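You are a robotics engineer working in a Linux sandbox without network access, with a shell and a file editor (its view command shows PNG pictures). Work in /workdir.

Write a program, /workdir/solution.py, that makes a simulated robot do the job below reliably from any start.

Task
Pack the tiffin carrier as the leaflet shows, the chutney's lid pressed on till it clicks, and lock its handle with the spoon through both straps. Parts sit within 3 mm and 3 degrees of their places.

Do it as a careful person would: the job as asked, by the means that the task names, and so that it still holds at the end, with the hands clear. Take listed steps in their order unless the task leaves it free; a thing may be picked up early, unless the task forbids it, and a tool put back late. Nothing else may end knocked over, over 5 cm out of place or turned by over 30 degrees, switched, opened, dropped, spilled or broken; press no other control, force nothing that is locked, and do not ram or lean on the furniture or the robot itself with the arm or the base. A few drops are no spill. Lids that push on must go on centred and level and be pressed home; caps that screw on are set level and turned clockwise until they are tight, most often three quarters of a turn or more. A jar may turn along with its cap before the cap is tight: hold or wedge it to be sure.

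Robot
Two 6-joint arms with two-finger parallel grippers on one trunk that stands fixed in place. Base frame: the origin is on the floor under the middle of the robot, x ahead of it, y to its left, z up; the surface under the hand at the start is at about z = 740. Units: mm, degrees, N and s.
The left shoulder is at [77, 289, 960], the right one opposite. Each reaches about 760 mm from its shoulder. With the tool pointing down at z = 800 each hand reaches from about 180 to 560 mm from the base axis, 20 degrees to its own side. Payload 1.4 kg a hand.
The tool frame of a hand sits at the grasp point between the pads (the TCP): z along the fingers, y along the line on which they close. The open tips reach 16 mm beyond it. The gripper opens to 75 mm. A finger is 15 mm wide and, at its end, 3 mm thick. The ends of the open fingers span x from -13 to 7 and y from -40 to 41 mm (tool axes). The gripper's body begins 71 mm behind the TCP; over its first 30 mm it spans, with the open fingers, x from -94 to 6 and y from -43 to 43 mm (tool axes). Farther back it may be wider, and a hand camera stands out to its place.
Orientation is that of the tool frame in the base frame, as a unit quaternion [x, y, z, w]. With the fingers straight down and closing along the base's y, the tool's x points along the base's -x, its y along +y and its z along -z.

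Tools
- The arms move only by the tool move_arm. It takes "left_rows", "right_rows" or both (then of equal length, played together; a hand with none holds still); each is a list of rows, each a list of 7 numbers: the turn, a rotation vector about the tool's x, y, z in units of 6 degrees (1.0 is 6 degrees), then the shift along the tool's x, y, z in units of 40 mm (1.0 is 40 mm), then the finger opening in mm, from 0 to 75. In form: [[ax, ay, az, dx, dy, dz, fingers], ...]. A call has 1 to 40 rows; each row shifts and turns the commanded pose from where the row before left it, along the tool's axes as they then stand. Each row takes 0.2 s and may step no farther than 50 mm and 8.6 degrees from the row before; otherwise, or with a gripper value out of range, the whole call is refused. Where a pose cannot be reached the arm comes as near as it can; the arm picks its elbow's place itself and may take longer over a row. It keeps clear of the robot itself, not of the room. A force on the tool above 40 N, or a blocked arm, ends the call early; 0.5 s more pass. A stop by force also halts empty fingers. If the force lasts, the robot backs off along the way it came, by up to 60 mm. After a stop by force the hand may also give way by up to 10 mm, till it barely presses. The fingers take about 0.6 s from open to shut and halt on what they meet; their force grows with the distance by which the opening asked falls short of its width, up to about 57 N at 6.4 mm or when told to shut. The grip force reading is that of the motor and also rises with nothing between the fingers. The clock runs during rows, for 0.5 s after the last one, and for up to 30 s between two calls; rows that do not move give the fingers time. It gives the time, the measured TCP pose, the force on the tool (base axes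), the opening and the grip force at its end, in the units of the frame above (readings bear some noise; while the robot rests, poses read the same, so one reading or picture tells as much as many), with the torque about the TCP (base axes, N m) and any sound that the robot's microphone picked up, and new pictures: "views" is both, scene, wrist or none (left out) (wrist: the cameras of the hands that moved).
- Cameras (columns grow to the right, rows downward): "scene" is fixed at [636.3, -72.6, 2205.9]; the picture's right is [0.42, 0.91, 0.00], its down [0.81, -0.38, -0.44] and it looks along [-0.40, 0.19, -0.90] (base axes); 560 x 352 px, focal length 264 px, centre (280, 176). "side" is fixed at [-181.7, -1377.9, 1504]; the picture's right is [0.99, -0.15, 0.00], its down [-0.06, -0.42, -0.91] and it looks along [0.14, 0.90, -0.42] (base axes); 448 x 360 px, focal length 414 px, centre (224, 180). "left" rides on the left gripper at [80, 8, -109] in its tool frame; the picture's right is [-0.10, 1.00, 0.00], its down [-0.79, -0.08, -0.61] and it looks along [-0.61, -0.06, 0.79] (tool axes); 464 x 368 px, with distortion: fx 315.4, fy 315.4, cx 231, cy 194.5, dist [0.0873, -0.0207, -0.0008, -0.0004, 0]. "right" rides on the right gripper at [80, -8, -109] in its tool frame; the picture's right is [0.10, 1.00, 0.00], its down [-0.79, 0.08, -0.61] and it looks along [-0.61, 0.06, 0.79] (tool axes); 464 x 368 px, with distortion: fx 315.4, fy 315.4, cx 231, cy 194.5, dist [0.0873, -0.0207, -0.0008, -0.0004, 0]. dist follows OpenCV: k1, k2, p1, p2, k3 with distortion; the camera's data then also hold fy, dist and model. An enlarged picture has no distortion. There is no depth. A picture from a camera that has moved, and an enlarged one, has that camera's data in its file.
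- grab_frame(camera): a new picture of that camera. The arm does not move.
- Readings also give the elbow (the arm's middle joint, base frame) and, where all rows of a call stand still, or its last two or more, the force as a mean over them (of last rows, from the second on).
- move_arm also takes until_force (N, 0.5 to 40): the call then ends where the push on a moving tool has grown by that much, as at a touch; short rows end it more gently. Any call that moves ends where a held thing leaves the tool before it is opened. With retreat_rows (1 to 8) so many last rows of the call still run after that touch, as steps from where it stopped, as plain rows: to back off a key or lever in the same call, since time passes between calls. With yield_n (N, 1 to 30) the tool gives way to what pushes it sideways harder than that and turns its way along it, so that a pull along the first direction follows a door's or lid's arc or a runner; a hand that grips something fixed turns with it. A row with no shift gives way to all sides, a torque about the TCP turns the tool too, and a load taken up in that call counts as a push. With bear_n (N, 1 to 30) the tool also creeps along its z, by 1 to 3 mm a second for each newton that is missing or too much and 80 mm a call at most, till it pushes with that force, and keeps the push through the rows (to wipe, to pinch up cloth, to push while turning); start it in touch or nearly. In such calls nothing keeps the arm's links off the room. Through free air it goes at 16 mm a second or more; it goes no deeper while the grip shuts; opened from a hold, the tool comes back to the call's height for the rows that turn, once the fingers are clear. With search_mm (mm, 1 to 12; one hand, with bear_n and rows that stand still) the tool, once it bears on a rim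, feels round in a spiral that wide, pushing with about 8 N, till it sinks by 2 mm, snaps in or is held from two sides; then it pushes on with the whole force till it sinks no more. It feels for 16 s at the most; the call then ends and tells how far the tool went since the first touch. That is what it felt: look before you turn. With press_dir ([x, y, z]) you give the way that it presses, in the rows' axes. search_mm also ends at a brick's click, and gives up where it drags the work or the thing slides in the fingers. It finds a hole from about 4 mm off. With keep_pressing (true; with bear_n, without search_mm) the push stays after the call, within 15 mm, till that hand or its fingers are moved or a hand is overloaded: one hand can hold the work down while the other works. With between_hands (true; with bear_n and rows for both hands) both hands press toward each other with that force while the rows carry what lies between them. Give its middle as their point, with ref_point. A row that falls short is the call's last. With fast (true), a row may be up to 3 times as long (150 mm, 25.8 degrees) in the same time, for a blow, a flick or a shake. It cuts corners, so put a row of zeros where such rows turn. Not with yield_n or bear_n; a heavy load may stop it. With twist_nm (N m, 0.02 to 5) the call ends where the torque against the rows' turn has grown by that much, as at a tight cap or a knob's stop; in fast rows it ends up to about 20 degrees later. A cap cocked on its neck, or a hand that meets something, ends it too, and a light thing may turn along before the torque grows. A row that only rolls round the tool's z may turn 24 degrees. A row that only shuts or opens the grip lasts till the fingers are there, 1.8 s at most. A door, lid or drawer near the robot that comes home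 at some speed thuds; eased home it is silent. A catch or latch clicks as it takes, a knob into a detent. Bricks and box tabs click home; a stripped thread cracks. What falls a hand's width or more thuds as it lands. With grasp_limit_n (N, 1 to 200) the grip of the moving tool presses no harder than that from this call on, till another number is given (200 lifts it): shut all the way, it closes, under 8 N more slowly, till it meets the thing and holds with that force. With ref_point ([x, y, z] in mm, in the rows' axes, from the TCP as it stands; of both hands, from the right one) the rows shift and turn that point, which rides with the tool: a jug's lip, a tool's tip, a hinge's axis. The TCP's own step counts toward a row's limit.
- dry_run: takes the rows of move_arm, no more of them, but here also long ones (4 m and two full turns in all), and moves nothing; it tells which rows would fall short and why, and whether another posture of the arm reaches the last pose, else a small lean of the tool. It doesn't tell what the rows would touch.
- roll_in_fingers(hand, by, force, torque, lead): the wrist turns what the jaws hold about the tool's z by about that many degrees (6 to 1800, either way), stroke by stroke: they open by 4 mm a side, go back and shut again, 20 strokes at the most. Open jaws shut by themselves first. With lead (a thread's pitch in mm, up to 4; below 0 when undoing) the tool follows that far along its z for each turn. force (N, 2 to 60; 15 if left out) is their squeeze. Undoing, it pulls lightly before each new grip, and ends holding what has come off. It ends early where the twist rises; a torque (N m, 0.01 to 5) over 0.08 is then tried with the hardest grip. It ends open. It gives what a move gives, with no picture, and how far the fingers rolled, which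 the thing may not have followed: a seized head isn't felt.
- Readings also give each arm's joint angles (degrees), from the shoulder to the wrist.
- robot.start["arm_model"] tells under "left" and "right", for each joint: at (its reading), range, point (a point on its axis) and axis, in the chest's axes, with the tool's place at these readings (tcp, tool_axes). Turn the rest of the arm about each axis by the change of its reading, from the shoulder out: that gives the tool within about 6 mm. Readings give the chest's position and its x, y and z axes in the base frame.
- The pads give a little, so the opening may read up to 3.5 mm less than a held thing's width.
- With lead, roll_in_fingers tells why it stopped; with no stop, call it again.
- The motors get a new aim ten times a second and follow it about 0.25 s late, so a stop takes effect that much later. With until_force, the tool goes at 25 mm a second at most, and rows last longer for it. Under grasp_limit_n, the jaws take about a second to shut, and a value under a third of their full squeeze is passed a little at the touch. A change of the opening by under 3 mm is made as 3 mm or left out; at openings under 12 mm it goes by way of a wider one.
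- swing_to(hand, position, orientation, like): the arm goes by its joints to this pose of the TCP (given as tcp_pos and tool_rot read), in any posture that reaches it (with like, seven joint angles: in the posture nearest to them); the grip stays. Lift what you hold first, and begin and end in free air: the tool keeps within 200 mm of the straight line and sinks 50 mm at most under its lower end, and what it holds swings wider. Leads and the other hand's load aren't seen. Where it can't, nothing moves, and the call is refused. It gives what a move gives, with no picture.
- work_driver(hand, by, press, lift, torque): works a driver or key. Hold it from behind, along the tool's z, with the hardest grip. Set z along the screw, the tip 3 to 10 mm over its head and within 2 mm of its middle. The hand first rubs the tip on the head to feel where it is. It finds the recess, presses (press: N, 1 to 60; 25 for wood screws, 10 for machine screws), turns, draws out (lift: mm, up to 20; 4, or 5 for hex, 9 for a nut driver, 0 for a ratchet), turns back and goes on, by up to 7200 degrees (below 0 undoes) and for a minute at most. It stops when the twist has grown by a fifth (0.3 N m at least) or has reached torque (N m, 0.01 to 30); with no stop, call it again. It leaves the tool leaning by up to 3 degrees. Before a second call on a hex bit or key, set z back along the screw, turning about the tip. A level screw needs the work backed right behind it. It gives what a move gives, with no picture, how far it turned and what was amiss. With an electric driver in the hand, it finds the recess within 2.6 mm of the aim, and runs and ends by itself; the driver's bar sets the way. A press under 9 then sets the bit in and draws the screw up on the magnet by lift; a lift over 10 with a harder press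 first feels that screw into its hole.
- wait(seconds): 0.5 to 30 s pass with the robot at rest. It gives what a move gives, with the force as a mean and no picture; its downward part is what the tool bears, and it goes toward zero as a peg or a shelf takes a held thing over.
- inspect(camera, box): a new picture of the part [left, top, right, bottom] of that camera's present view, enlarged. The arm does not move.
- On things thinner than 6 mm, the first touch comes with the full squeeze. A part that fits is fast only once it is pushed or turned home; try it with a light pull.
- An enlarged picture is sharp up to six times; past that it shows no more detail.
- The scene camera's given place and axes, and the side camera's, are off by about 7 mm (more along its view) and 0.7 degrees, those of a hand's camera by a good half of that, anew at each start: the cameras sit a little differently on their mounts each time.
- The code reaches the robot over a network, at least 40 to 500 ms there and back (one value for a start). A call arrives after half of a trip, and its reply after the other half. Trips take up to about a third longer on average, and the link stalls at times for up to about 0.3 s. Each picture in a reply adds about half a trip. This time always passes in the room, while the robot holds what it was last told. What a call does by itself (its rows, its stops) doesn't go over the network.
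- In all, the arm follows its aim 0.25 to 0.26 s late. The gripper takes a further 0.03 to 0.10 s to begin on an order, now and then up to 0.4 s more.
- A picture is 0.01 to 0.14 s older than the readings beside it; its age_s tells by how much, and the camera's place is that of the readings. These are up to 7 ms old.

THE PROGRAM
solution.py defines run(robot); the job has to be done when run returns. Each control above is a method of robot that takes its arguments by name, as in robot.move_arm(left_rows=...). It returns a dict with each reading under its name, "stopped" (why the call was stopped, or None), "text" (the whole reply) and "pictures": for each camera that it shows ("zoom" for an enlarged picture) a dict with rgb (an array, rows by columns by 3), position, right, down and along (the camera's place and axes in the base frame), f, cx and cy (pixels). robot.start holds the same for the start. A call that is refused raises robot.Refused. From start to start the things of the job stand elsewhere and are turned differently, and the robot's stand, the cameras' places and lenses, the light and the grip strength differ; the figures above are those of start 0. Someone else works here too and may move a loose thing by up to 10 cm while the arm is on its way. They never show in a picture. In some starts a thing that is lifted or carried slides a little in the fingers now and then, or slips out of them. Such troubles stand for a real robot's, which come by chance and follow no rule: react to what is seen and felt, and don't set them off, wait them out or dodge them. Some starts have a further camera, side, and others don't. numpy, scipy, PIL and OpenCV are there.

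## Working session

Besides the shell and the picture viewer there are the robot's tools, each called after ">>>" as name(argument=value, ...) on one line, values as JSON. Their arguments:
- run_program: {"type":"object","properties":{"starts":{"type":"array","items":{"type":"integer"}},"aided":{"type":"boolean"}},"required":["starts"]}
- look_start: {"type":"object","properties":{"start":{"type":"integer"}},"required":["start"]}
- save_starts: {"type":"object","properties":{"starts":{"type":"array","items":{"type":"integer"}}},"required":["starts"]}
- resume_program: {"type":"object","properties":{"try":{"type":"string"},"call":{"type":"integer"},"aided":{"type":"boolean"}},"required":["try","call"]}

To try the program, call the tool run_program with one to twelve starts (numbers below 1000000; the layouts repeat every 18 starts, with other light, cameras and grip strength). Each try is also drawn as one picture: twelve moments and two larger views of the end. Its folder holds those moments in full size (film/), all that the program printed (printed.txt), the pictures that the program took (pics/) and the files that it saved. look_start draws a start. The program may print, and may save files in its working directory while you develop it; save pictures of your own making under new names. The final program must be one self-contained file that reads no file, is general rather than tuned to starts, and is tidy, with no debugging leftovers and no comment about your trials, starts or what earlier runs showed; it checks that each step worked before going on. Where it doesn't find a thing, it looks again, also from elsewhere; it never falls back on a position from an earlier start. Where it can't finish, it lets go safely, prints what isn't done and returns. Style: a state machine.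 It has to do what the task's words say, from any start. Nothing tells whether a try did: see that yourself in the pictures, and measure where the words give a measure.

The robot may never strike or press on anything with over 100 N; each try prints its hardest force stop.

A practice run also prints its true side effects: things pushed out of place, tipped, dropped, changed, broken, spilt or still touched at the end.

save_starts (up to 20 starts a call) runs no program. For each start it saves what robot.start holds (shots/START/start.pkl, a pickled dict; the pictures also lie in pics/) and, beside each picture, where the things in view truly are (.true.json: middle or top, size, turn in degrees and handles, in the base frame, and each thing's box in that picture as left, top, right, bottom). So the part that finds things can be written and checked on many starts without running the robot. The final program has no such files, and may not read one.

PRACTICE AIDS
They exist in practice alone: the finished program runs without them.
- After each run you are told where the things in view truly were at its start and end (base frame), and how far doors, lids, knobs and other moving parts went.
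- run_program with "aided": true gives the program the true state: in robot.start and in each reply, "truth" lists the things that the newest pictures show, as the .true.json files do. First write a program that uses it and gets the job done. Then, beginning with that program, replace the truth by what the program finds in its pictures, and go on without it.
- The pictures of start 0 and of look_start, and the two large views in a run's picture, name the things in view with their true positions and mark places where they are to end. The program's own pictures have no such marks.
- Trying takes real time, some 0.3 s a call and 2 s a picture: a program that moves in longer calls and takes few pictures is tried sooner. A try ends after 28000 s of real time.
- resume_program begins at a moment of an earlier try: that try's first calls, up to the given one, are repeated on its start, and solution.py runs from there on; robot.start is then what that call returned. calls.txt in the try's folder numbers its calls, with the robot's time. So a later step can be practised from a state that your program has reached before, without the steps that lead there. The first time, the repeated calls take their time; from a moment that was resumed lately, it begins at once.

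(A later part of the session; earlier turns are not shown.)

```bash
cd /workdir && cat src/c_arm.py
```

```text
# ----------------------------------------------------------------------------------------------
# Arms
# ----------------------------------------------------------------------------------------------

JOINTS = [0, 1, 3, 4, 5, 6]                                  # the third reading is no real joint
FRICTION_LAG = np.array([0.24, 0.27, 0.2, 0.27, 0.33, 0.3])  # degrees that a joint trails its aim
LOADED_LAG = np.array([0, 0.05, 0.05, 0.2, 0.4, 0])          # further degrees for each N m on it
GEAR_PLAY = np.array([0.16, 0.03, 0.015, 0.02, 0.05, 0.04])  # degrees that a link trails its motor
DROOP = np.array([0, 0, 0, 0.09, 0.06, 0.01])                # degrees of play that weight takes up
FLEX = np.array([0, 0.04, 0.055, 0.25, 0.66, 0.48])          # degrees per N m behind the motor
MOST_BASE_ERROR = 8.0                                        # degrees that it amounts to in a joint
STIFFNESS = np.array([1.4, 1.4, 1.4, 0.175, 0.175, 0.175])   # N m per degree of the motors' springs
AIM_JITTER = np.repeat([0.7, 0.12], 3)                       # scatter of the tool's aim in each row
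AIM_DOUBT = np.repeat([2.0, 0.35], 3)                        # how well it is known after a stop
LINK_MASSES = (1.47, 0.98, 0.47, 0.4, 0.65)


class Chain:
    """Kinematics of one arm: base swivel, three parallel hinges, wrist swivel and roll."""

    def __init__(self, model, chest):
        self.zero = np.array(model["at"])[JOINTS]
        self.limits = np.array(model["range"])[JOINTS]
        self.points = np.array(model["point"])[JOINTS] + chest
        self.axes = unit(np.array(model["axis"])[JOINTS])
        rot = Rotation.from_matrix(np.transpose(model["tool_axes"])).as_matrix()
        self.tool = pose(rot, np.array(model["tcp"]) + chest)
        square = np.array([0.0, 0, 90, 90, 90, 0])
        self.tool, self.points, self.axes = self.frames(square)
        self.zero = square

    def frames(self, q):
        """Tool pose, and a point and the axis of each joint."""
        m, points, axes = np.broadcast_to(np.eye(4), q.shape[:-1] + (4, 4)), [], []
        for i, (point, axis) in enumerate(zip(self.points, self.axes)):
            points.append(transform(m, point))
            axes.append(m[..., :3, :3] @ axis)
            rot = turn(axis, q[..., i] - self.zero[i])
            m = m @ pose(rot, point - rot @ point)
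        return m @ self.tool, np.stack(points, -2), np.stack(axes, -2)

    def forward(self, q):
        return self.frames(q)[0]

    def jacobian(self, q, point):
        """Shift of a point on the hand, and the hand's turn, per degree of each joint."""
        _, points, axes = self.frames(q)
        return np.swapaxes(np.concatenate([np.radians(np.cross(axes, point - points)), axes], -1), -1, -2)

    def backward(self, tool):
        """Joint angles with the elbow up; nan where the arm is too short."""
        base, shoulder, elbow, hinge, swivel, roll = self.points
        centre = np.array([roll[0], roll[1], swivel[2]])
        wrist = transform(tool, transform(inverse(self.tool), centre))
        azimuth = heading_of(wrist - base)
        rot = turn(EZ, -azimuth) @ tool[..., :3, :3] @ self.tool[:3, :3].T
        lean = np.arctan2(rot[..., 0, 2], rot[..., 2, 2])
        side = -np.degrees(np.arcsin(np.clip(rot[..., 1, 2], -1, 1)))
        spin = np.degrees(np.arctan2(rot[..., 1, 0], rot[..., 1, 1]))
        drop = hinge[2] - centre[2]
        out = length((wrist - base)[..., :2]) + drop * np.sin(lean) - (shoulder[0] - base[0])
        up = wrist[..., 2] + drop * np.cos(lean) - shoulder[2]
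        upper, fore, span = length(elbow - shoulder), length(hinge - elbow), np.hypot(out, up)
        with np.errstate(invalid="ignore"):
            lift = np.arctan2(out, up) - np.arccos((upper**2 + span**2 - fore**2) / (2 * upper * span))
            bend = np.arccos((span**2 - upper**2 - fore**2) / (2 * upper * fore))
        bend = bend - np.arctan2(*(hinge - elbow)[[0, 2]])
        angles = [azimuth * np.sign(self.axes[0, 2]), np.degrees(lift), np.degrees(bend),
                  np.degrees(lean - lift - bend), side * np.sign(self.axes[4, 0]),
                  spin * np.sign(self.axes[5, 2])]
        return self.zero + np.stack(angles, -1)

    def margin(self, q):
        """Degrees left to the nearest joint limit or to a nearly straight elbow."""
        room = np.minimum(q - self.limits[:, 0], self.limits[:, 1] - q).min(-1)
        return np.nan_to_num(np.minimum(room, (q[..., 2] - 32) / 2), nan=-99)

    def weight_torques(self, q):
        tool, points, axes = self.frames(q)
        middles = (points[..., 1:3, :] + points[..., 2:4, :]) / 2
        hand = transform(tool, [-35, 0, -100])
        centres = [middles[..., 0, :], middles[..., 1, :], points[..., 4, :], points[..., 5, :], hand]
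        torques = np.zeros(q.shape)
        for link, (mass, centre) in enumerate(zip(LINK_MASSES, centres), 2):
            lever = np.cross(axes, centre[..., None, :] - points)[..., 2] / 1000
            torques[..., :link] -= 9.81 * mass * lever[..., :link]
        return torques


class Arm:
    """One arm. Its poses are true ones: the calibration is applied to the motors' readings."""

    def __init__(self, robot, side):
        self.robot, self.side = robot, side
        self.sign = 1 if side == "left" else -1
        model = robot.start["arm_model"][side]
        self.chain = Chain(model, np.round(robot.start["chest position"]))
        self.q = np.array(model["at"])[JOINTS]
        self.read_mount = inverse(self.chain.forward(self.q)) @ camera_pose(robot.start["pictures"][side])
        self.mount = self.read_mount.copy()
        self.offsets, self.base_error, self.flex = np.zeros(6), np.zeros(6), FLEX.copy()
        self.play, self.levelling = np.zeros(6), np.eye(4)
        self.aim, self.lag, self.load = self.q.copy(), FRICTION_LAG.copy(), 0.0
        self.doubt = np.diag(np.r_[AIM_DOUBT, np.full(6, 0.06), 0] ** 2)
        self.opening, self.way_back, self.trail = 75.0, [], []
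        self.twin, self.held, self.grip, self.grasp = None, None, None, None
        self.read(robot.start)
        self.first_view = View(self, robot.start["pictures"][side])

    # Readings

    def read(self, reply):
        """Takes in a reply; the rounded joint angles are sharpened with the tool's pose."""
        q = np.array(reply[self.side + "_joint angles"])[JOINTS]
        rot = Rotation.from_quat(reply[self.side + "_tool_rot"]).as_matrix()
        tool = pose(rot, reply[self.side + "_tcp_pos"])
        weights = np.array([0.3, 0.3, 0.3, 0.6, 0.6, 0.6])
        jac = self.chain.jacobian(q, tool[:3, 3]) * weights[:, None]
        miss = twist_between(self.chain.forward(q), tool) * weights
        q = q + np.linalg.solve(jac.T @ jac + np.eye(6), jac.T @ miss)
        self.play = np.clip(self.play - (q - self.q), -GEAR_PLAY, GEAR_PLAY)
        self.q = q
        self.width, self.squeeze, self.reply = reply[self.side + "_gripper_width"], reply[self.side + "_finger_force"], reply

    def link_angles(self, q, play=0.0):
        """The true angles behind the motors' readings."""
        torques = self.chain.weight_torques(q)
        base = np.linalg.solve(self.chain.jacobian(q, self.chain.points[0]), self.base_error)
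        base /= np.maximum(1, np.abs(base).max(-1, keepdims=True) / MOST_BASE_ERROR)
        return q + self.offsets + base + self.flex * torques + DROOP * np.tanh(torques / 0.02) + play

    def pose_at(self, q, play=0.0):
        return self.levelling @ self.chain.forward(self.link_angles(q, play))

    @property
    def pose(self):
        return self.pose_at(self.q, self.play)

    def joints_for(self, tool, rounds=5):
        links = self.chain.backward(inverse(self.levelling) @ tool)
        q = links - self.offsets
        for _ in range(rounds):
            q = q + links - self.link_angles(q)
        return q

    # Motion

    def send(self, aims, **options):
        """Plays joint aims as rows of move_arm."""
        tools = self.chain.forward(np.vstack([self.aim, aims]))
        steps = inverse(tools[:-1]) @ tools[1:]
        rows = np.c_[to_rotvec(steps[:, :3, :3]) / 6, steps[:, :3, 3] / 40,
                     np.full(len(steps), self.opening)]
        for first in range(0, len(rows), 40):
            chunk = {self.side + "_rows": rows[first:first + 40].tolist()}
            leaning = "leant on" in self.reply["text"]
            self.read(self.robot.move_arm(**chunk, **options))
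            self.twin.read(self.reply)
            self.aim = aims[first:first + 40][-1].copy()
            if self.reply["stopped"] or "out of reach" in self.reply["text"]:
                for arm in (self, self.twin):
                    arm.aim = arm.q.copy()
                    arm.doubt[:6, :6] += np.diag(AIM_DOUBT**2)
                raise Setback("the %s arm was stopped: %s" % (self.side, self.reply["stopped"] or "out of reach"))
            if "leant on" in self.reply["text"] and not leaning:
                raise Setback("the %s arm touches something" % self.side)
            if self.held and not self.grip.holds(self):
                raise Setback("the %s has slipped out of the fingers" % self.held.shape.name)

    def sag(self, q):
        """Degrees by which each joint gives way for a newton of load."""
        return np.degrees(self.chain.jacobian(q, self.chain.forward(q)[:3, 3])[2]) / 1000 / STIFFNESS

    def jitter(self):
        """Covariance of where the joints come to rest after a move."""
        by_aim = np.linalg.inv(self.chain.jacobian(self.q, self.chain.forward(self.q)[:3, 3])) * AIM_JITTER
        return by_aim @ by_aim.T + 0.08**2 * np.eye(6)

    def follow(self, path):
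        """Moves through joint angles, aiming ahead of each moving joint by its friction lag."""
        start = self.q
        moves = np.diff(np.vstack([start, path]), axis=0)
        ways = np.sign(moves) * (np.abs(moves).sum(0) > 0.03)
        lags = self.lag + LOADED_LAG * np.abs(self.chain.weight_torques(path))
        aims = np.clip(path + ways * lags + self.load * self.sag(path[-1]), *(self.chain.limits + [1, -1]).T)
        aims = in_rows(self.chain, np.vstack([self.aim, aims]))
        self.send(np.vstack([aims, aims[-1] + 0.003, aims[-1]]))
        self.learn(ways[-1], lags[-1], self.q - start)
        self.play = np.where(np.abs(moves[-1]) > 2 * GEAR_PLAY, -GEAR_PLAY * ways[-1], self.play)

    def learn(self, ways, lags, moved):
        """Kalman update, from the joints that were to move, of the commanded pose (which the robot
        does not tell), of the friction lags and of the load."""
        used, sag, jitter = np.flatnonzero(ways), self.sag(self.q), self.jitter()
        by_aim = np.linalg.inv(self.chain.jacobian(self.q, np.array([400, 0, 800])))
        effect = np.c_[by_aim, np.diag(ways), sag]
        self.doubt += np.diag(np.r_[AIM_DOUBT / 35, np.full(6, 0.002), 0] ** 2)
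        spread = effect @ self.doubt @ effect.T + jitter
        usual = np.sqrt(np.diag(spread))
        surprise = self.aim - self.q - self.load * sag - ways * (lags - 0.5 * usual * (np.abs(moved) < 0.04))
        gain = self.doubt @ effect[used].T @ np.linalg.inv(spread[np.ix_(used, used)])
        change = gain @ np.clip(surprise, -2 * usual, 2 * usual)[used]
        self.doubt -= gain @ effect[used] @ self.doubt
        if not self.way_back and length((surprise / usual)[used]) > 6:
            self.doubt[:6, :6] += np.diag(AIM_DOUBT**2)
        self.aim, self.lag, self.load = self.aim - by_aim @ change[:6], self.lag + change[6:12], self.load + change[12]

    def correction(self, miss, point, weights):
        """The joint step against a miss that moves only those joints which are worth their jitter."""
        links, jitter = self.link_angles(self.q), self.jitter()
        gearing = (self.link_angles(self.q + np.eye(6)) - links).T
        jac = weights @ self.chain.jacobian(links, transform(self.pose, point)) @ gearing
        best, step = np.inf, np.zeros(6)
        for used in grid(*[(0, 1)] * 6)[1:]:
            part = jac * used
            trial = np.linalg.solve(part.T @ part + 1e-3 * np.eye(6), part.T @ miss)
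            cost = np.sum((miss - part @ trial) ** 2) + 0.5 * np.trace(part @ jitter @ part.T)
            if cost < best:
                best, step = cost, trial
        return step + np.where(step != 0, self.play + GEAR_PLAY * np.sign(step), 0)

    def settle(self, goal, within, point=(0, 0, 0), tries=14, loose=np.zeros(3)):
        """Brings a point of the hand to its goal by small corrections. A miss in the loose direction counts less."""
        ref, weights = pose(at=point), np.diag([1, 1, 1, 1.2, 1.2, 1.2])
        weights[:3, :3] -= 0.6 * np.outer(loose, loose)
        for attempt in range(tries):
            miss = weights @ twist_between(self.pose @ ref, goal @ ref)
            if max(length(miss[:3]), 0.7 * length(miss[3:])) < within * (1 + 0.04 * attempt):
                break
            self.follow((self.q + self.correction(miss, point, weights))[None])

    def glide(self, goal, step=15.0):
        """Moves the hand along a straight line."""
        start = self.pose
        twist = twist_between(start, goal)
        count = int(max(length(twist[:3]) / step, length(twist[3:]) / 4)) + 1
        path = self.joints_for(nudged(start, np.linspace(0, 1, count + 1)[1:, None] * twist))
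        if self.chain.margin(path).min() < -4:
            raise Setback("the %s arm cannot reach there" % self.side)
        travel = path[-1] - self.q - self.play
        still = np.abs(path - self.q - self.play).max(0) < 0.12
        self.follow(np.where(still, self.q, path + GEAR_PLAY * np.sign(travel)))

    def creep(self, goal, stride, within, point=(0, 0, 0), tries=3):
        """Moves a point of the hand along a straight line, bringing it back into line after each
        stride. False if something bars the way."""
        travel = (goal - self.pose)[:3, 3]
        way = travel / max(length(travel), 8)
        for share in np.linspace(1, 0, int(length(travel) / stride) + 2)[1:]:
            stop = shift(*-share * travel) @ goal
            self.glide(stop, step=5)
            self.settle(stop, within, point, tries, way)
            if (transform(stop, point) - transform(self.pose, point)) @ way > 4:
                return False
        return True

    def swing(self, *postures, step=5.0):
        """Moves along straight lines in joint space."""
        self.follow(joint_path([self.q, *postures], step)[1:])

    def bear(self, rest, point, force):
        """From joint angles at which a point of the hand touches something, winds up the joints'
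        springs so that the point pushes with a force."""
        jac = self.chain.jacobian(self.link_angles(rest), transform(self.pose_at(rest), point))
        aim = rest + np.degrees(jac[:3]).T @ force / 1000 / STIFFNESS
        self.send(in_rows(self.chain, np.linspace(self.aim, aim, 6)[[0, 1, 2, 3, 4, 5, 5, 5]]))

    def fingers(self, opening, force=200):
        """Moves the fingers, with the joints' springs let down so that friction holds the arm still."""
        self.opening = float(np.clip(opening, 0, 75))
        for _ in range(3):
            rest = self.q + self.load / 2 * self.sag(self.q)
            with suppress(Setback):
                self.send(in_rows(self.chain, np.array([self.aim] + 5 * [rest])), grasp_limit_n=force)
                break
        self.load = self.doubt[12] = self.doubt[:, 12] = 0.0
        self.doubt[12, 12] = 1.0

    # Camera

    def look(self):
        return View(self, self.robot.grab_frame(camera=self.side)["pictures"][self.side])

    def look_at(self, points):
        """An enlarged picture of some points, with at most four pixels to the millimetre."""
        first, size = self.first_view, np.array(self.first_view.rgb.shape[1::-1])
        local = transform(inverse(self.pose @ self.mount), points)
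        pixels = np.clip(first.project(transform(first.pose, local)), 0, size)
        share = max(((np.ptp(pixels, axis=0) + 44) / size).max(), first.focal / (4 * length(local).mean()))
        half = size * np.clip(share, 0.18, 1) / 2
        middle = np.clip((pixels.min(0) + pixels.max(0)) / 2, half, size - half)
        box = np.rint([*(middle - half), *(middle + half)]).astype(int).tolist()
        return View(self, self.robot.inspect(camera=self.side, box=box)["pictures"]["zoom"])


def joint_path(postures, step):
    parts = [np.asarray(postures[0], float)[None]]
    for a, b in itertools.pairwise(np.asarray(postures, float)):
        parts.append(np.linspace(a, b, int(np.abs(b - a).max() / step) + 2)[1:])
    return np.vstack(parts)


def in_rows(chain, aims):
    """Subdivides joint aims so that no step is too long for a row. The first aim is left out."""
    tools = chain.forward(aims)
    steps = inverse(tools[:-1]) @ tools[1:]
    counts = np.maximum(length(steps[:, :3, 3]) / 42, length(to_rotvec(steps[:, :3, :3])) / 7.5)
    return np.vstack([np.linspace(a, b, int(n) + 2)[1:] for a, b, n in zip(aims, aims[1:], counts)])
```

```bash
cd /workdir && cat src/j_hands.py && sed -n 1,270p src/k_packer.py
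```

```text
# ----------------------------------------------------------------------------------------------
# Taking things up and putting them down, by the sight of the hand that does it
# ----------------------------------------------------------------------------------------------

class Lost(Setback):
    """A thing is not where it was."""

    def __init__(self, thing):
        super().__init__("the %s is not where it was" % thing.shape.name)
        self.thing = thing


def grazing(eye, point):
    """Whether an eye is too low over a point to tell how far away it is."""
    return unit(eye - point)[2] < 0.56


def refit(room, thing, views, spread, axes=None, original=None, scales=(1, 3)):
    """Measures a thing's pose anew, close to where it is thought to be. False if it is hidden."""
    others, fits = [other for other in room.things + room.loads() if other not in (thing, original)], []
    for scale in scales:
        fits.append(Fit(thing.shape, thing.pose, views, scale * np.array(spread), others, axes))
        if fits[0].seen < 0.11:
            return False
        if fits[-1].support > 0.85:
            break
    fit = fits[np.argmax([fit.support * (fit.seen >= 0.11) - 0.05 * i for i, fit in enumerate(fits)])]
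    if fit.support < 0.55:
        raise Lost(thing)
    eye = views[0].pose[:3, 3]
    unsure = unit(eye - thing.middle) * (len(views) == 1 and not spread[3] and grazing(eye, thing.middle))
    thing.pose = shift(*unsure * (unsure @ (thing.pose - fit.pose)[:3, 3])) @ fit.pose
    return True


def enter(room, arm, way):
    """Brings the hand through free air to the first of some poses and then along the others."""
    room.travel(arm, arm.joints_for(way[0]))
    arm.way_back = way[:1]
    for tool in way[1:]:
        arm.glide(tool)
        arm.way_back.append(tool)


def leave(arm):
    """Takes the hand back into free air by the way it came."""
    if arm.way_back:
        arm.creep(arm.way_back.pop(), 30, 2.5, tries=1)
    while arm.way_back:
        arm.glide(arm.way_back.pop(), step=10)


def seize(room, move):
    """Closes a hand on a thing, looking at it twice on the way."""
    arm, thing, grip = move.arm, move.thing, move.grip
    *way, tool = move.to_thing
    arm.fingers(move.opening)
    enter(room, arm, way)
    planned, back = thing.pose, unit((way[-1] - tool)[:3, 3])
    for distance in (30, 0):
        refit(room, thing, [arm.look_at(thing.skin)], [2.5, 2.5, 0.7, 0, 0, 0 if thing.shape in ROUND else 1.5])
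        change = thing.pose @ inverse(planned)
        if length((change @ tool - tool)[:3, 3]) > 7:
            raise Setback("the %s has moved" % thing.shape.name)
        arm.way_back[-1], goal = change @ way[-1], change @ tool
        if not arm.creep(shift(*distance * back) @ goal, 16 + distance, 1.0, tries=4):
            raise Lost(thing)
    arm.settle(goal, 1.1, tries=5)
    grip.close(arm)
    if not grip.holds(arm):
        arm.fingers(move.opening)
        raise Lost(thing)
    arm.held, arm.grip = thing, grip
    arm.grasp = shift(*(inverse(arm.pose) @ goal)[:3, 3] * [1, 0, 1]) @ inverse(move.grasp)
    room.things.remove(thing)


def refit_load(room, arm, views, spread, scales=(1, 3)):
    """Measures how the held thing lies between the pads, along which it may slide and turn."""
    shape = arm.held.shape
    squeezed = [[middle, (radii[0], arm.width / 2 + 0.4, radii[2])] for middle, radii in shape.balls]
    thing = Thing(Shape(shape.name, balls=squeezed, soft=True) if shape.soft else shape, arm.pose @ arm.grasp)
    refit(room, thing, views, spread, arm.pose, arm.held, scales)
    arm.grasp = inverse(arm.pose) @ thing.pose


def look_in_hand(room, arm, scales):
    view = arm.look_at(transform(arm.pose @ arm.grasp, arm.held.shape.skin))
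    refit_load(room, arm, [view], arm.grip.slack, scales)


def hand_for(arm, place, planned):
    """The hand's pose that puts the held thing at a place, turned as planned as far as it may be."""
    shape, as_planned = arm.held.shape, planned @ arm.grasp
    if shape.soft:
        return shift(*transform(place, shape.middle) - transform(as_planned, shape.middle)) @ planned
    alike = turned_like(place, as_planned)
    if shape not in ROUND:
        alike = place @ upright(np.zeros(3), 180.0 * (place[:3, 0] @ as_planned[:3, 0] < 0))
    return alike @ inverse(arm.grasp)
# ----------------------------------------------------------------------------------------------
# The job
# ----------------------------------------------------------------------------------------------

class Step(NamedTuple):
    """A part's place on the last part of some shape, with x along the spoon toward its bowl."""
    shape: Shape
    base: Shape
    offset: tuple


LEAFLET = [
    Step(TIN, FRAME, (0, 0, 3)),
    *(Step(PADDU, TIN, (x, y, 5)) for y in (-22.6, 22.6) for x in (-22.9, 22.9)),
    Step(TIN, TIN, (0, 0, 42)),
    *(Step(IDLI, TIN, (x, y, 5)) for x, y in ((-25.7, -14.8), (25.7, -14.8), (0, 29.7))),
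    Step(TIN, TIN, (0, 0, 42)),
    Step(CUP, TIN, (0, 18, 5)),
    *(Step(LADDU, TIN, (x, -24, 5)) for x in (-24, 24)),
    Step(CAP, CUP, (0, 0, 19.5)),
    Step(LID, TIN, (0, 0, 42)),
    Step(HANDLE, FRAME, (0, 0, 146)),
    Step(SPOON, FRAME, (0, 0, 150)),
]
CUP_STEP, CAP_STEP = ([step.shape for step in LEAFLET].index(shape) for shape in (CUP, CAP))
KIT = {FRAME: 1, TIN: 3, LID: 1, HANDLE: 1, REST: 1, SPOON: 1, CUP: 1, CAP: 1, PADDU: 4, LADDU: 2, IDLI: 3}
MOST_SETBACKS = 8     # at one step
MOST_PLACINGS = 5     # of a part that lies only a little off its place
HOVER = 8.0           # height over its place at which a part is lined up
SPOON_TIP = np.array([-90, 0, 1.5])


class Packer:
    """The state machine. Each state is a method that returns the next one."""

    def __init__(self, robot):
        self.robot, self.arms = robot, [Arm(robot, side) for side in ("left", "right")]
        self.room = Room(self.arms)
        self.planner = Planner(self.room)
        self.packed, self.misses, self.missing, self.survey_views = {}, {}, [], []
        self.number, self.move, self.direct, self.goal, self.way = 0, None, True, None, None
        self.setbacks, self.placings, self.relays = Counter(), Counter(), Counter()
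        self.clicked, self.unchecked = False, None

    # The carrier

    def base(self, number):
        earlier = [self.room.frame] + [self.packed[n] for n in sorted(self.packed) if n < number]
        return [thing for thing in earlier if thing.shape is LEAFLET[number].base][-1]

    def place(self, number):
        """A part's place; halfway between where its base and the frame would have it."""
        frame, base = self.room.frame.pose, self.base(number)
        middle = base.pose[:3, 3] + (frame - base.pose)[:3, 3] * [0.5, 0.5, 0]
        if base.shape is CUP:
            middle = (self.place(CUP_STEP) if self.clicked else base.pose)[:3, 3]
        return pose(frame[:3, :3], middle) @ shift(*LEAFLET[number].offset)

    def target(self):
        return self.place(self.number)

    def miss(self, number, part):
        """How far a part is off its place. What matters most for one that nests is that it is all the way down."""
        x, y, z = (part.pose - self.place(number))[:3, 3]
        off = (0.75 * x, 0.75 * y, 1.3 * z) if part.shape in (TIN, LID) else (x, y, max(abs(z) - 1.5, 0))
        return max(length(np.array(off)), 1.2 * tilt_of(part.pose))

    def slides(self, shape):
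        """Whether nothing guides a part into its place. The lid, once pressed on, moves with its cup."""
        return shape in CONTENTS and (shape is not CAP or self.clicked)

    def parts(self):
        return [self.room.frame, *self.packed.values()]

    def top(self):
        """The uppermost of frame, tins and lid."""
        return max((part for part in self.parts() if part.shape in (FRAME, TIN, LID)), key=lambda part: part.pose[2, 3])

    def shift_carrier(self, change):
        for thing in [thing for thing in self.room.things if self.room.on_carrier(thing.pose)]:
            thing.pose = change @ thing.pose

    def carrier_shift(self, view, turned_by):
        """How far from where it is thought to be a view shows the carrier."""
        part = self.top() if LEAFLET[self.number].shape in CONTENTS or view.arm.held else self.room.frame
        seen = Thing(part.shape, part.pose)
        try:
            refit(self.room, seen, [view], [2.5, 2.5, 1, 0, 0, turned_by * (part.shape is FRAME)], original=part)
        except Lost:
            raise Lost(self.room.frame) from None
        return shift(*(seen.pose - part.pose)[:3, 3])

    def align(self, views, turned_by):
        """Corrects where views were taken from, so that they agree about the carrier."""
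        for view in views:
            back = inverse(self.carrier_shift(view, turned_by))
            view.pose, view.hand = back @ view.pose, back @ view.hand

    def measure_carrier(self, views):
        """Takes the carrier to stand where the first view shows it."""
        change = self.carrier_shift(views[0], turned_by=1.5)
        self.shift_carrier(change)
        self.align(views[1:], turned_by=1.5)
        if LEAFLET[self.number].shape not in CONTENTS or length(change[:3, 3]) > 4:
            refit(self.room, self.room.frame, views, [0.7, 0.7, 0, 0, 0, 1.5])

    def landmarks(self):
        """The points of the carrier that matter for the present step."""
        shape, top = LEAFLET[self.number].shape, self.top()
        rim = transform(top.pose, 60 * around(24) + top.shape.rings[-1][3] * EZ)
        straps = transform(self.room.frame.pose, grid([-63.5, 63.5], [-11, 11], np.linspace(150, FRAME.top, 6)))
        return np.vstack([rim, straps]) if shape not in CONTENTS else rim

    # States

    def run(self):
        state = self.survey
        while state:
            state = self.step(state)

    def step(self, state):
        try:
            return state()
        except (Setback, self.robot.Refused) as setback:
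            print("Setback:", setback)
            self.setbacks[self.number] += 1
            if isinstance(setback, Lost):
                self.forget(setback.thing)
            if state in (self.fetch, self.nudge, self.lower):
                self.planner.failed.append((self.way if state == self.lower else self.move.to_thing)[-1])
            return self.recover if self.setbacks[self.number] < 2 * MOST_SETBACKS else self.give_up

    def survey(self):
        """Calibrates the arms and finds everything on the table."""
        room, views = self.room, self.survey_views
        views += room.tour(with_leaflet=True)
        calibration = Calibration(self.arms, views)
        calibration.solve()
        for arm in self.arms:
            arm.table_colour = table_colour([view for view in views if view.arm is arm])
        things, leaflet = [], find_leaflet(calibration.points, room.rng)
        for shape, count in KIT.items():
            near = things[0].pose[:3, 3] if things and shape is not TIN else None
            things += find(shape, views, [leaflet, *things], count, near=near)
            if not things:
                raise Setback("the frame is not to be seen")
        level = levelling(things)
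        for arm in self.arms:
            arm.levelling = level
        room.fixtures[1] = leaflet
        room.add([Thing(t.shape, upright(transform(level, t.pose[:3, 3]), heading_of(t.pose[:3, 0]))) for t in things])
        room.frame, room.floor, room.bare = room.things[0], TABLE_Z, bare_spots(views, room.things)
        self.missing = [(shape, None) for shape, count in KIT.items() if shape is not REST
                        for _ in range(count - sum(thing.shape is shape for thing in things))]
        views.clear()
        return self.orient

    def orient(self):
        """Settles from which of its two like sides the carrier is to take the spoon."""
        def ease_of(at):
            place, spoon = at @ shift(*LEAFLET[-1].offset), Thing(SPOON, at)
            back = self.room.way_off(SPOON, place)
            return max(self.planner.placings(arm, [spoon], GRIPS[SPOON], place, back)[0].max() for arm in self.arms) - 1.5 * at[1, 0]

        self.room.frame.pose = max(turned(FRAME, self.room.frame.pose, 180), key=ease_of)
        return self.choose

    def choose(self):
        """Plans the move for the first step that is not done; of like food, the nearest place comes first."""
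        room, waiting = self.room, [n for n in range(len(LEAFLET)) if n not in self.packed]
        if self.missing or self.unchecked:
            return self.search if self.missing else self.check
        room.park()
        if CAP_STEP in self.packed and not self.clicked:
            return self.press
        if not waiting:
            return self.report
        shape = LEAFLET[waiting[0]].shape
        alike = itertools.takewhile(lambda n: LEAFLET[n].shape is shape, waiting)
        self.number = min(alike, key=lambda n: self.place(n)[0, 3])
        place, loose = self.target(), [thing for thing in room.things if thing.shape is shape and thing not in self.parts()]
        nearest = min(loose, key=lambda thing: length((thing.pose - place)[:3, 3]))
        self.misses[self.number] = self.miss(self.number, nearest)
        again, close = room.on_carrier(nearest.pose), self.misses[self.number] < 9
        if self.placings[self.number] > 2 * MOST_PLACINGS:
            return self.give_up
        nudging = again and self.slides(shape) and self.planner.nudging(nearest)
        if not (close and nudging):
            self.move, self.direct = self.planner.plan([nearest] if again else loose, place, not again and self.relays[self.number] < 2)
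        if nudging and (close or not self.move):
            self.move, self.direct = nudging, True
            return self.nudge
        if not self.move and close:
            self.packed[self.number] = nearest
            return self.choose
        if not self.move:
            raise Lost(nearest)
        self.way = self.move.to_place
        self.goal = place if self.direct else self.way[-1] @ inverse(self.move.grasp)
        return self.fetch

    def fetch(self):
        """Picks the thing up and looks how it lies in the hand."""
        room, arm = self.room, self.move.arm
        seize(room, self.move)
        if not room.on_carrier(arm.held.pose):
            arm.glide(shift(z=15) @ arm.pose, step=5)
        leave(arm)
        look_in_hand(room, arm, scales=(0.5, 1, 3))
        return self.sight if self.direct else self.bring

    def nudge(self):
        """Shifts a part toward its place, as far as the hand has room, without taking it out of its tin."""
        arm, thing = self.move.arm, self.move.thing
        x, y, _ = (self.target() - thing.pose)[:3, 3]
        self.placings[self.number] += 1
        seize(self.room, self.move)
        point, count = arm.grasp[:3, 3], int(np.hypot(x, y) / 5) + 1
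        steps = np.linspace([x / count, y / count, 2], [x, y, 2], count)
        goals = pose(at=thing.pose[:3, 3] + steps - transform(arm.pose, point)) @ arm.pose
        gaps = self.room.clearance(goals, arm.grip.release)
        goal = goals[np.logical_and.accumulate(gaps >= min(gaps[0] - 0.5, 0))][-1]
        if count > 1:
            arm.creep(goal, 10, 1, point)
        arm.settle(goal, 0.5, point, loose=EZ)
        return self.release

    def sight(self):
        """Measures the carrier with the hand that is about to put something on it."""
        room, arm, points = self.room, self.move.arm, self.landmarks()
        room.park()
        if arm.held.shape is SPOON:
            view, = room.views_of(points, FROM_ABOVE)
            room.park()
        else:
            room.travel(arm, room.sighting(arm, self.target() @ inverse(self.goal) @ self.way[0], points))
            view = arm.look_at(points)
        self.measure_carrier([view])
        if arm.held.shape is CAP:
            refit(room, self.base(self.number), [view], [1.5, 1.5, 0.3, 0, 0, 0])
        change, self.goal = self.target() @ inverse(self.goal), self.target()
        moved = length(twist_between(self.way[-1], change @ self.way[-1])) > 6
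        self.way = self.planner.onward(arm, self.goal) if moved else [change @ tool for tool in self.way]
        return self.bring if self.way else self.put_aside

    def put_aside(self):
        """Finds a bare spot for the held thing."""
        arm, self.direct = self.move.arm, False
        for self.goal in self.planner.relay_spots(self.room.loads(), arm):
            self.way = self.planner.onward(arm, self.goal)
            if self.way:
                return self.bring
        raise Setback("there is no spot for the %s" % arm.held.shape.name)

    def bring(self):
        """Brings the held thing to where its straight way into its place begins."""
        room, arm = self.room, self.move.arm
        enter(room, arm, self.way[:-1])
        threading = self.direct and arm.held.shape is SPOON
        if threading:
            self.watch()
        else:
            look_in_hand(room, arm, scales=(0.3, 1, 3))
        needed = room.letting_go(arm.held.shape, self.goal, hand_for(arm, self.goal, self.way[-1]))
        if length(twist_between(self.way[-1], needed)) > 6:
            raise Setback("the %s has slid in the fingers" % arm.held.shape.name)
        return self.thread if threading else self.lower

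    def watch(self):
        """Measures with the other hand's camera how the held thing lies to the carrier."""
```

```bash
cd /workdir && sed -n 270,530p src/k_packer.py
```

```text
        """Measures with the other hand's camera how the held thing lies to the carrier."""
        room, (thing,) = self.room, self.room.loads()
        points = np.vstack([self.landmarks(), thinned(thing.skin, 24)])
        if thing.shape is SPOON:
            points = transform(thing.pose, grid(np.r_[-120:-60:10, -60:101:40], [-8, 8], [4, 14]))
        views = room.views_of(points, FROM_ABOVE, FROM_ABOVE if thing.shape in CONTENTS else FROM_BESIDE)
        self.measure_load(views, np.repeat([1.5, 0 if thing.shape.soft else 1.5], 3))
        room.park()

    def measure_load(self, views, spread):
        self.align(views, turned_by=0.3)
        refit_load(self.room, self.move.arm, views, spread)

    def lower(self):
        """Lowers the held thing to its place, lining it up just above. Food goes as far down as there
        is room for the fingers."""
        room, arm = self.room, self.move.arm
        shape, point = arm.held.shape, arm.grasp[:3, 3]

        def hand_at(height):
            return shift(z=height) @ hand_for(arm, self.target() if self.direct else self.goal, self.way[-1])

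        rise, fall = (self.way[-2:] - hand_at(0))[:, 2, 3]
        hover, into_tin = HOVER + 6 * (shape is CAP), self.direct and shape in CONTENTS
        if into_tin and shape.soft:
            heights = np.linspace(2, fall, 9)
            gaps = room.clearance(np.array([hand_at(height) for height in heights]), arm.grip.release)
            hover = heights[np.minimum(gaps, 2.5).argmax()]
        arm.way_back[-1] = hand_at(rise)
        watched = not into_tin or self.placings[self.number] or grazing((self.way[-1] @ arm.mount)[:3, 3], self.way[-1][:3, 3])
        if self.direct and watched:
            self.watch()
        self.placings[self.number] += self.direct
        arm.glide(hand_at(rise - 6))
        arm.settle(hand_at(rise - 6), 0.8, point, loose=EZ)
        if not arm.creep(hand_at(hover), 20, 1.1, point):
            raise Setback("the %s is held up" % shape.name)
        if into_tin and not watched:
            self.measure_carrier([arm.look_at(self.landmarks())])
        arm.settle(hand_at(hover), 0.5, point, tries=10, loose=EZ)
        if not (into_tin and shape.soft):
            arm.creep(hand_at(0 if shape.soft else -1.5), 20, 1, point, tries=1)
        return self.release

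    def release(self):
        """Opens the fingers and draws them straight up, away from what they held."""
        arm, (thing,) = self.move.arm, self.room.loads()
        level = (self.target() if self.direct else self.goal)[2, 3]
        thing.pose = upright([*transform(thing.pose, thing.shape.middle * EZ)[:2], level], heading_of(thing.pose[:3, 0]))
        self.room.things.append(thing)
        arm.held, self.unchecked = None, thing if self.direct else None
        self.relays[self.number] += not self.direct
        rise = 40 if thing.shape is SPOON else (arm.way_back[-1] - arm.pose)[2, 3]
        arm.way_back[0 if thing.shape is SPOON else -1:] = [shift(z=rise) @ arm.pose]
        arm.fingers(arm.grip.release)
        leave(arm)
        arm.fingers(75)
        if thing.shape is SPOON and not self.direct:
            self.forget(thing)
        return self.choose

    def thread(self):
        """Pushes the spoon through the straps' holes. It keeps sagging in the fingers, so the other
        hand watches its tip all the way into each hole."""
        room, arm = self.room, self.move.arm

        def advance(tip_x, height=3.0):
            goal = self.target() @ shift(tip_x - SPOON_TIP[0], 0, height) @ inverse(arm.grasp)
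            return arm.creep(goal, 20, 1.0, transform(arm.grasp, SPOON_TIP))

        def line_up(tip_x, points, aligned):
            for _ in range(6):
                advance(tip_x)
                view = room.look(aligned.arm, points)
                view.pose, view.hand = aligned.pose, aligned.hand
                refit_load(room, arm, [view], [0.3, 0.3, 0.3, 0.1, 0.6, 0.1], scales=[1])
                tip = transform(inverse(self.target()) @ arm.pose @ arm.grasp, SPOON_TIP)
                if np.all(np.abs(tip - [tip_x, 0, SPOON_TIP[2] + 3]) < [2.5, 2, 1.2]):
                    break

        self.placings[self.number] += 1
        for face, stops in ((64.8, (16, 4)), (-62.2, (10, 4))):
            points = transform(self.target(), grid(face + np.arange(-10, 31, 8), [-13, 0, 13], [7]))
            for _ in range(4):
                advance(face + stops[0])
                views = room.views_of(points, FROM_ABOVE, FROM_BESIDE)
                self.measure_load(views, [1, 0.5, 0.5, 0.5, 1.2, 0.5])
                for stop in stops:
                    line_up(face + stop, points, views[-1])
                if advance(face - 6):
                    break
            else:
                raise Setback("the spoon is held up")
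            room.park()
        advance(SPOON_TIP[0], 1.5)
        arm.settle(shift(z=1) @ self.target() @ inverse(arm.grasp), 0.7, tries=6)
        return self.release

    def press(self):
        """Presses on the middle of the chutney's lid, harder and harder, until it clicks."""
        room, cap = self.room, self.packed[CAP_STEP]
        arm, way = self.planner.pressing(cap)
        if not way:
            raise Setback("no hand can press on the chutney's lid")
        planned = cap.pose
        arm.fingers(0, 10)
        enter(room, arm, way[:-1])
        refit(room, cap, [arm.look_at(cap.skin)], [1.5, 1.5, 1, 0, 0, 0])
        touch = cap.pose @ inverse(planned) @ way[-1]
        point = transform(inverse(touch) @ cap.pose, CAP.top * EZ)
        arm.creep(shift(z=6) @ touch, 30, 0.8, point, tries=8)
        arm.glide(touch, step=3)
        rest, self.unchecked = arm.q, self.packed.pop(CAP_STEP)
        for force in range(4, 38, 3):
            arm.bear(rest, point, -force * EZ)
            self.clicked = any(sound in arm.reply["text"] for sound in ("click", "snap"))
            if self.clicked:
                break
        arm.bear(rest, point, 0 * EZ)
        leave(arm)
        arm.fingers(75)
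        if not self.clicked:
            raise Setback("the chutney's lid has not clicked")
        return self.check

    def check(self):
        """Looks where the thing has come to lie, and whether those beside it still are in their places."""
        room, thing = self.room, self.unchecked
        parts = {n: t for n, t in self.packed.items() if thing.shape in CONTENTS and t.pose[2, 3] > self.top().pose[2, 3]}
        parts[self.number] = thing
        tops = [thinned(t.skin[t.shape.skin[:, 2] > 0.7 * t.shape.top], 12) for t in parts.values()]
        views = room.views_of(np.vstack([self.landmarks(), *tops]), FROM_ABOVE, FROM_ABOVE)
        self.measure_carrier(views)
        for part in reversed(parts.values()):
            tilt = 0 if part.shape.soft else 1.5
            seen = refit(room, part, views, [2, 2, 1.5, tilt, tilt, 0 if part.shape in ROUND else 1.5])
            if part is thing and not seen:
                raise Setback("the %s is hidden" % thing.shape.name)
        self.packed[self.number], self.unchecked = thing, None
        for number, part in parts.items():
            placings, fresh = self.placings[number], part is thing and self.slides(part.shape)
            allowed = 6 if placings >= MOST_PLACINGS else 1.45 + 0.15 * placings if fresh else 2.3
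            self.misses[number] = 0 if part.shape is CUP and thing.shape is CAP else self.miss(number, part)
            if self.misses[number] > allowed:
                del self.packed[number]
        return self.choose

    def forget(self, thing):
        """Notes that a thing has to be looked for."""
        if thing in self.room.things:
            self.missing += [(thing.shape, thing.pose[:3, 3])] * (thing.shape is not REST)
            if thing is not self.room.frame:
                self.room.things.remove(thing)
                self.packed = {number: part for number, part in self.packed.items() if part is not thing}
                self.unchecked = None if thing is self.unchecked else self.unchecked

    def recover(self):
        """Backs the hands out, sees what they still hold, and takes the job up again."""
        for arm in self.arms:
            if arm.held:
                arm.fingers(arm.opening, arm.grip.force)
                if not arm.grip.holds(arm):
                    self.missing.append((arm.held.shape, transform(arm.pose, arm.grasp[:3, 3])))
                    arm.fingers(arm.grip.release)
                    arm.held = None
            leave(arm)
            if not arm.held and arm.opening < 75:
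                arm.fingers(75)
        count = self.setbacks[self.number]
        if self.room.loads():
            if self.missing:
                return self.search
            with suppress(Setback):
                self.room.park()
            self.goal = self.target()
            self.way = self.direct and count % 3 and count < MOST_SETBACKS and self.planner.onward(self.move.arm, self.goal)
            return self.sight if self.way else self.put_aside
        if count >= MOST_SETBACKS:
            return self.give_up
        return self.survey if not self.room.frame else self.choose if count % 3 else self.review

    def review(self):
        """Looks over the whole table for loose things that are no longer where they were."""
        room = self.room
        with room.keeping_above(TIN.top):
            views = room.tour(with_leaflet=False)
        for thing in [thing for thing in room.things if not room.on_carrier(thing.pose)]:
            try:
                refit(room, thing, best_views(views, thing, 6), [2, 2, 1, 0, 0, 0 if thing.shape in ROUND else 1.5])
            except Lost:
                self.forget(thing)
        return self.choose

    def look_around(self, spot, radius, shape):
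        """Views of the surroundings of a spot, from well above whatever may stand there, and their area."""
        with self.room.keeping_above(max(shape.top, TIN.top)):
            views = self.room.views_of(np.r_[spot[:2], TABLE_Z + shape.top / 2] + radius * around(16), *[FROM_ABOVE] * 3)
        return views, spot[:2] + np.array([[-1], [1]]) * (radius + shape.radius + 40)

    def search(self):
        """Looks for a thing around where it last was, then all over the table, then at what resembles it."""
        room, (shape, last), levels = self.room, self.missing[-1], [self.target()[2, 3]]
        if shape is FRAME:
            return self.search_carrier
        known = [room.fixtures[1], *room.things]

        def near(spot):
            views, area = self.look_around(spot, 110, shape)
            return find(shape, views, known, 1, area, None if shape is TIN else room.frame.middle, levels, least=1.05)

        found = last is not None and near(last)
        if not found:
            with room.keeping_above(TIN.top):
                views = room.tour(with_leaflet=False)
            for _, guess in likely_poses(shape, views, known, WHOLE_TABLE, levels)[:5]:
                found = found or near(transform(guess, shape.middle))
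        if not found:
            raise Setback("the %s is not to be seen" % shape.name)
        room.add(found)
        self.missing.pop()
        unmoved = last is not None and length(found[0].pose[:3, 3] - last) < 8 and not room.on_carrier(found[0].pose)
        return self.recover if room.loads() else self.review if unmoved and self.setbacks[self.number] else self.choose

    def search_carrier(self):
        room, top, old = self.room, self.top(), self.room.frame.pose
        views, area = self.look_around(room.frame.middle, 130, FRAME)
        others = [thing for thing in room.things if not room.on_carrier(thing.pose)]
        new = find_carrier((top.pose - old)[2, 3] + top.shape.rings[-1][3], views, others, area)
        if new is None:
            raise Setback("the carrier is not to be seen")
        self.shift_carrier(max(turned(FRAME, new, 180), key=lambda at: at[:3, 0] @ old[:3, 0]) @ inverse(old))
        self.missing.pop()
        return self.recover if room.loads() else self.choose

    def give_up(self):
        """Sets down what a hand still holds, right below where it is."""
        for arm in self.arms:
            if arm.held:
                raised, height = arm.pose, self.room.loads()[0].skin[:, 2].min() - TABLE_Z
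                with suppress(Setback, self.robot.Refused):
                    arm.creep(shift(z=-height) @ raised, 10, 3, tries=0)
                with suppress(Setback, self.robot.Refused):
                    arm.fingers(arm.grip.approach)
                    arm.glide(raised)
                arm.held = None
        return self.report

    def report(self):
        undone = [step.shape.name + (" off its place" if number in self.packed else " not packed")
                  for number, step in enumerate(LEAFLET) if number not in self.packed or self.misses[number] > 3]
        undone += ["chutney lid not pressed on"] * (not self.clicked)
        print("Not done: " + ", ".join(undone) if undone else "The carrier is packed and locked.")


def run(robot):
    Packer(robot).run()
```

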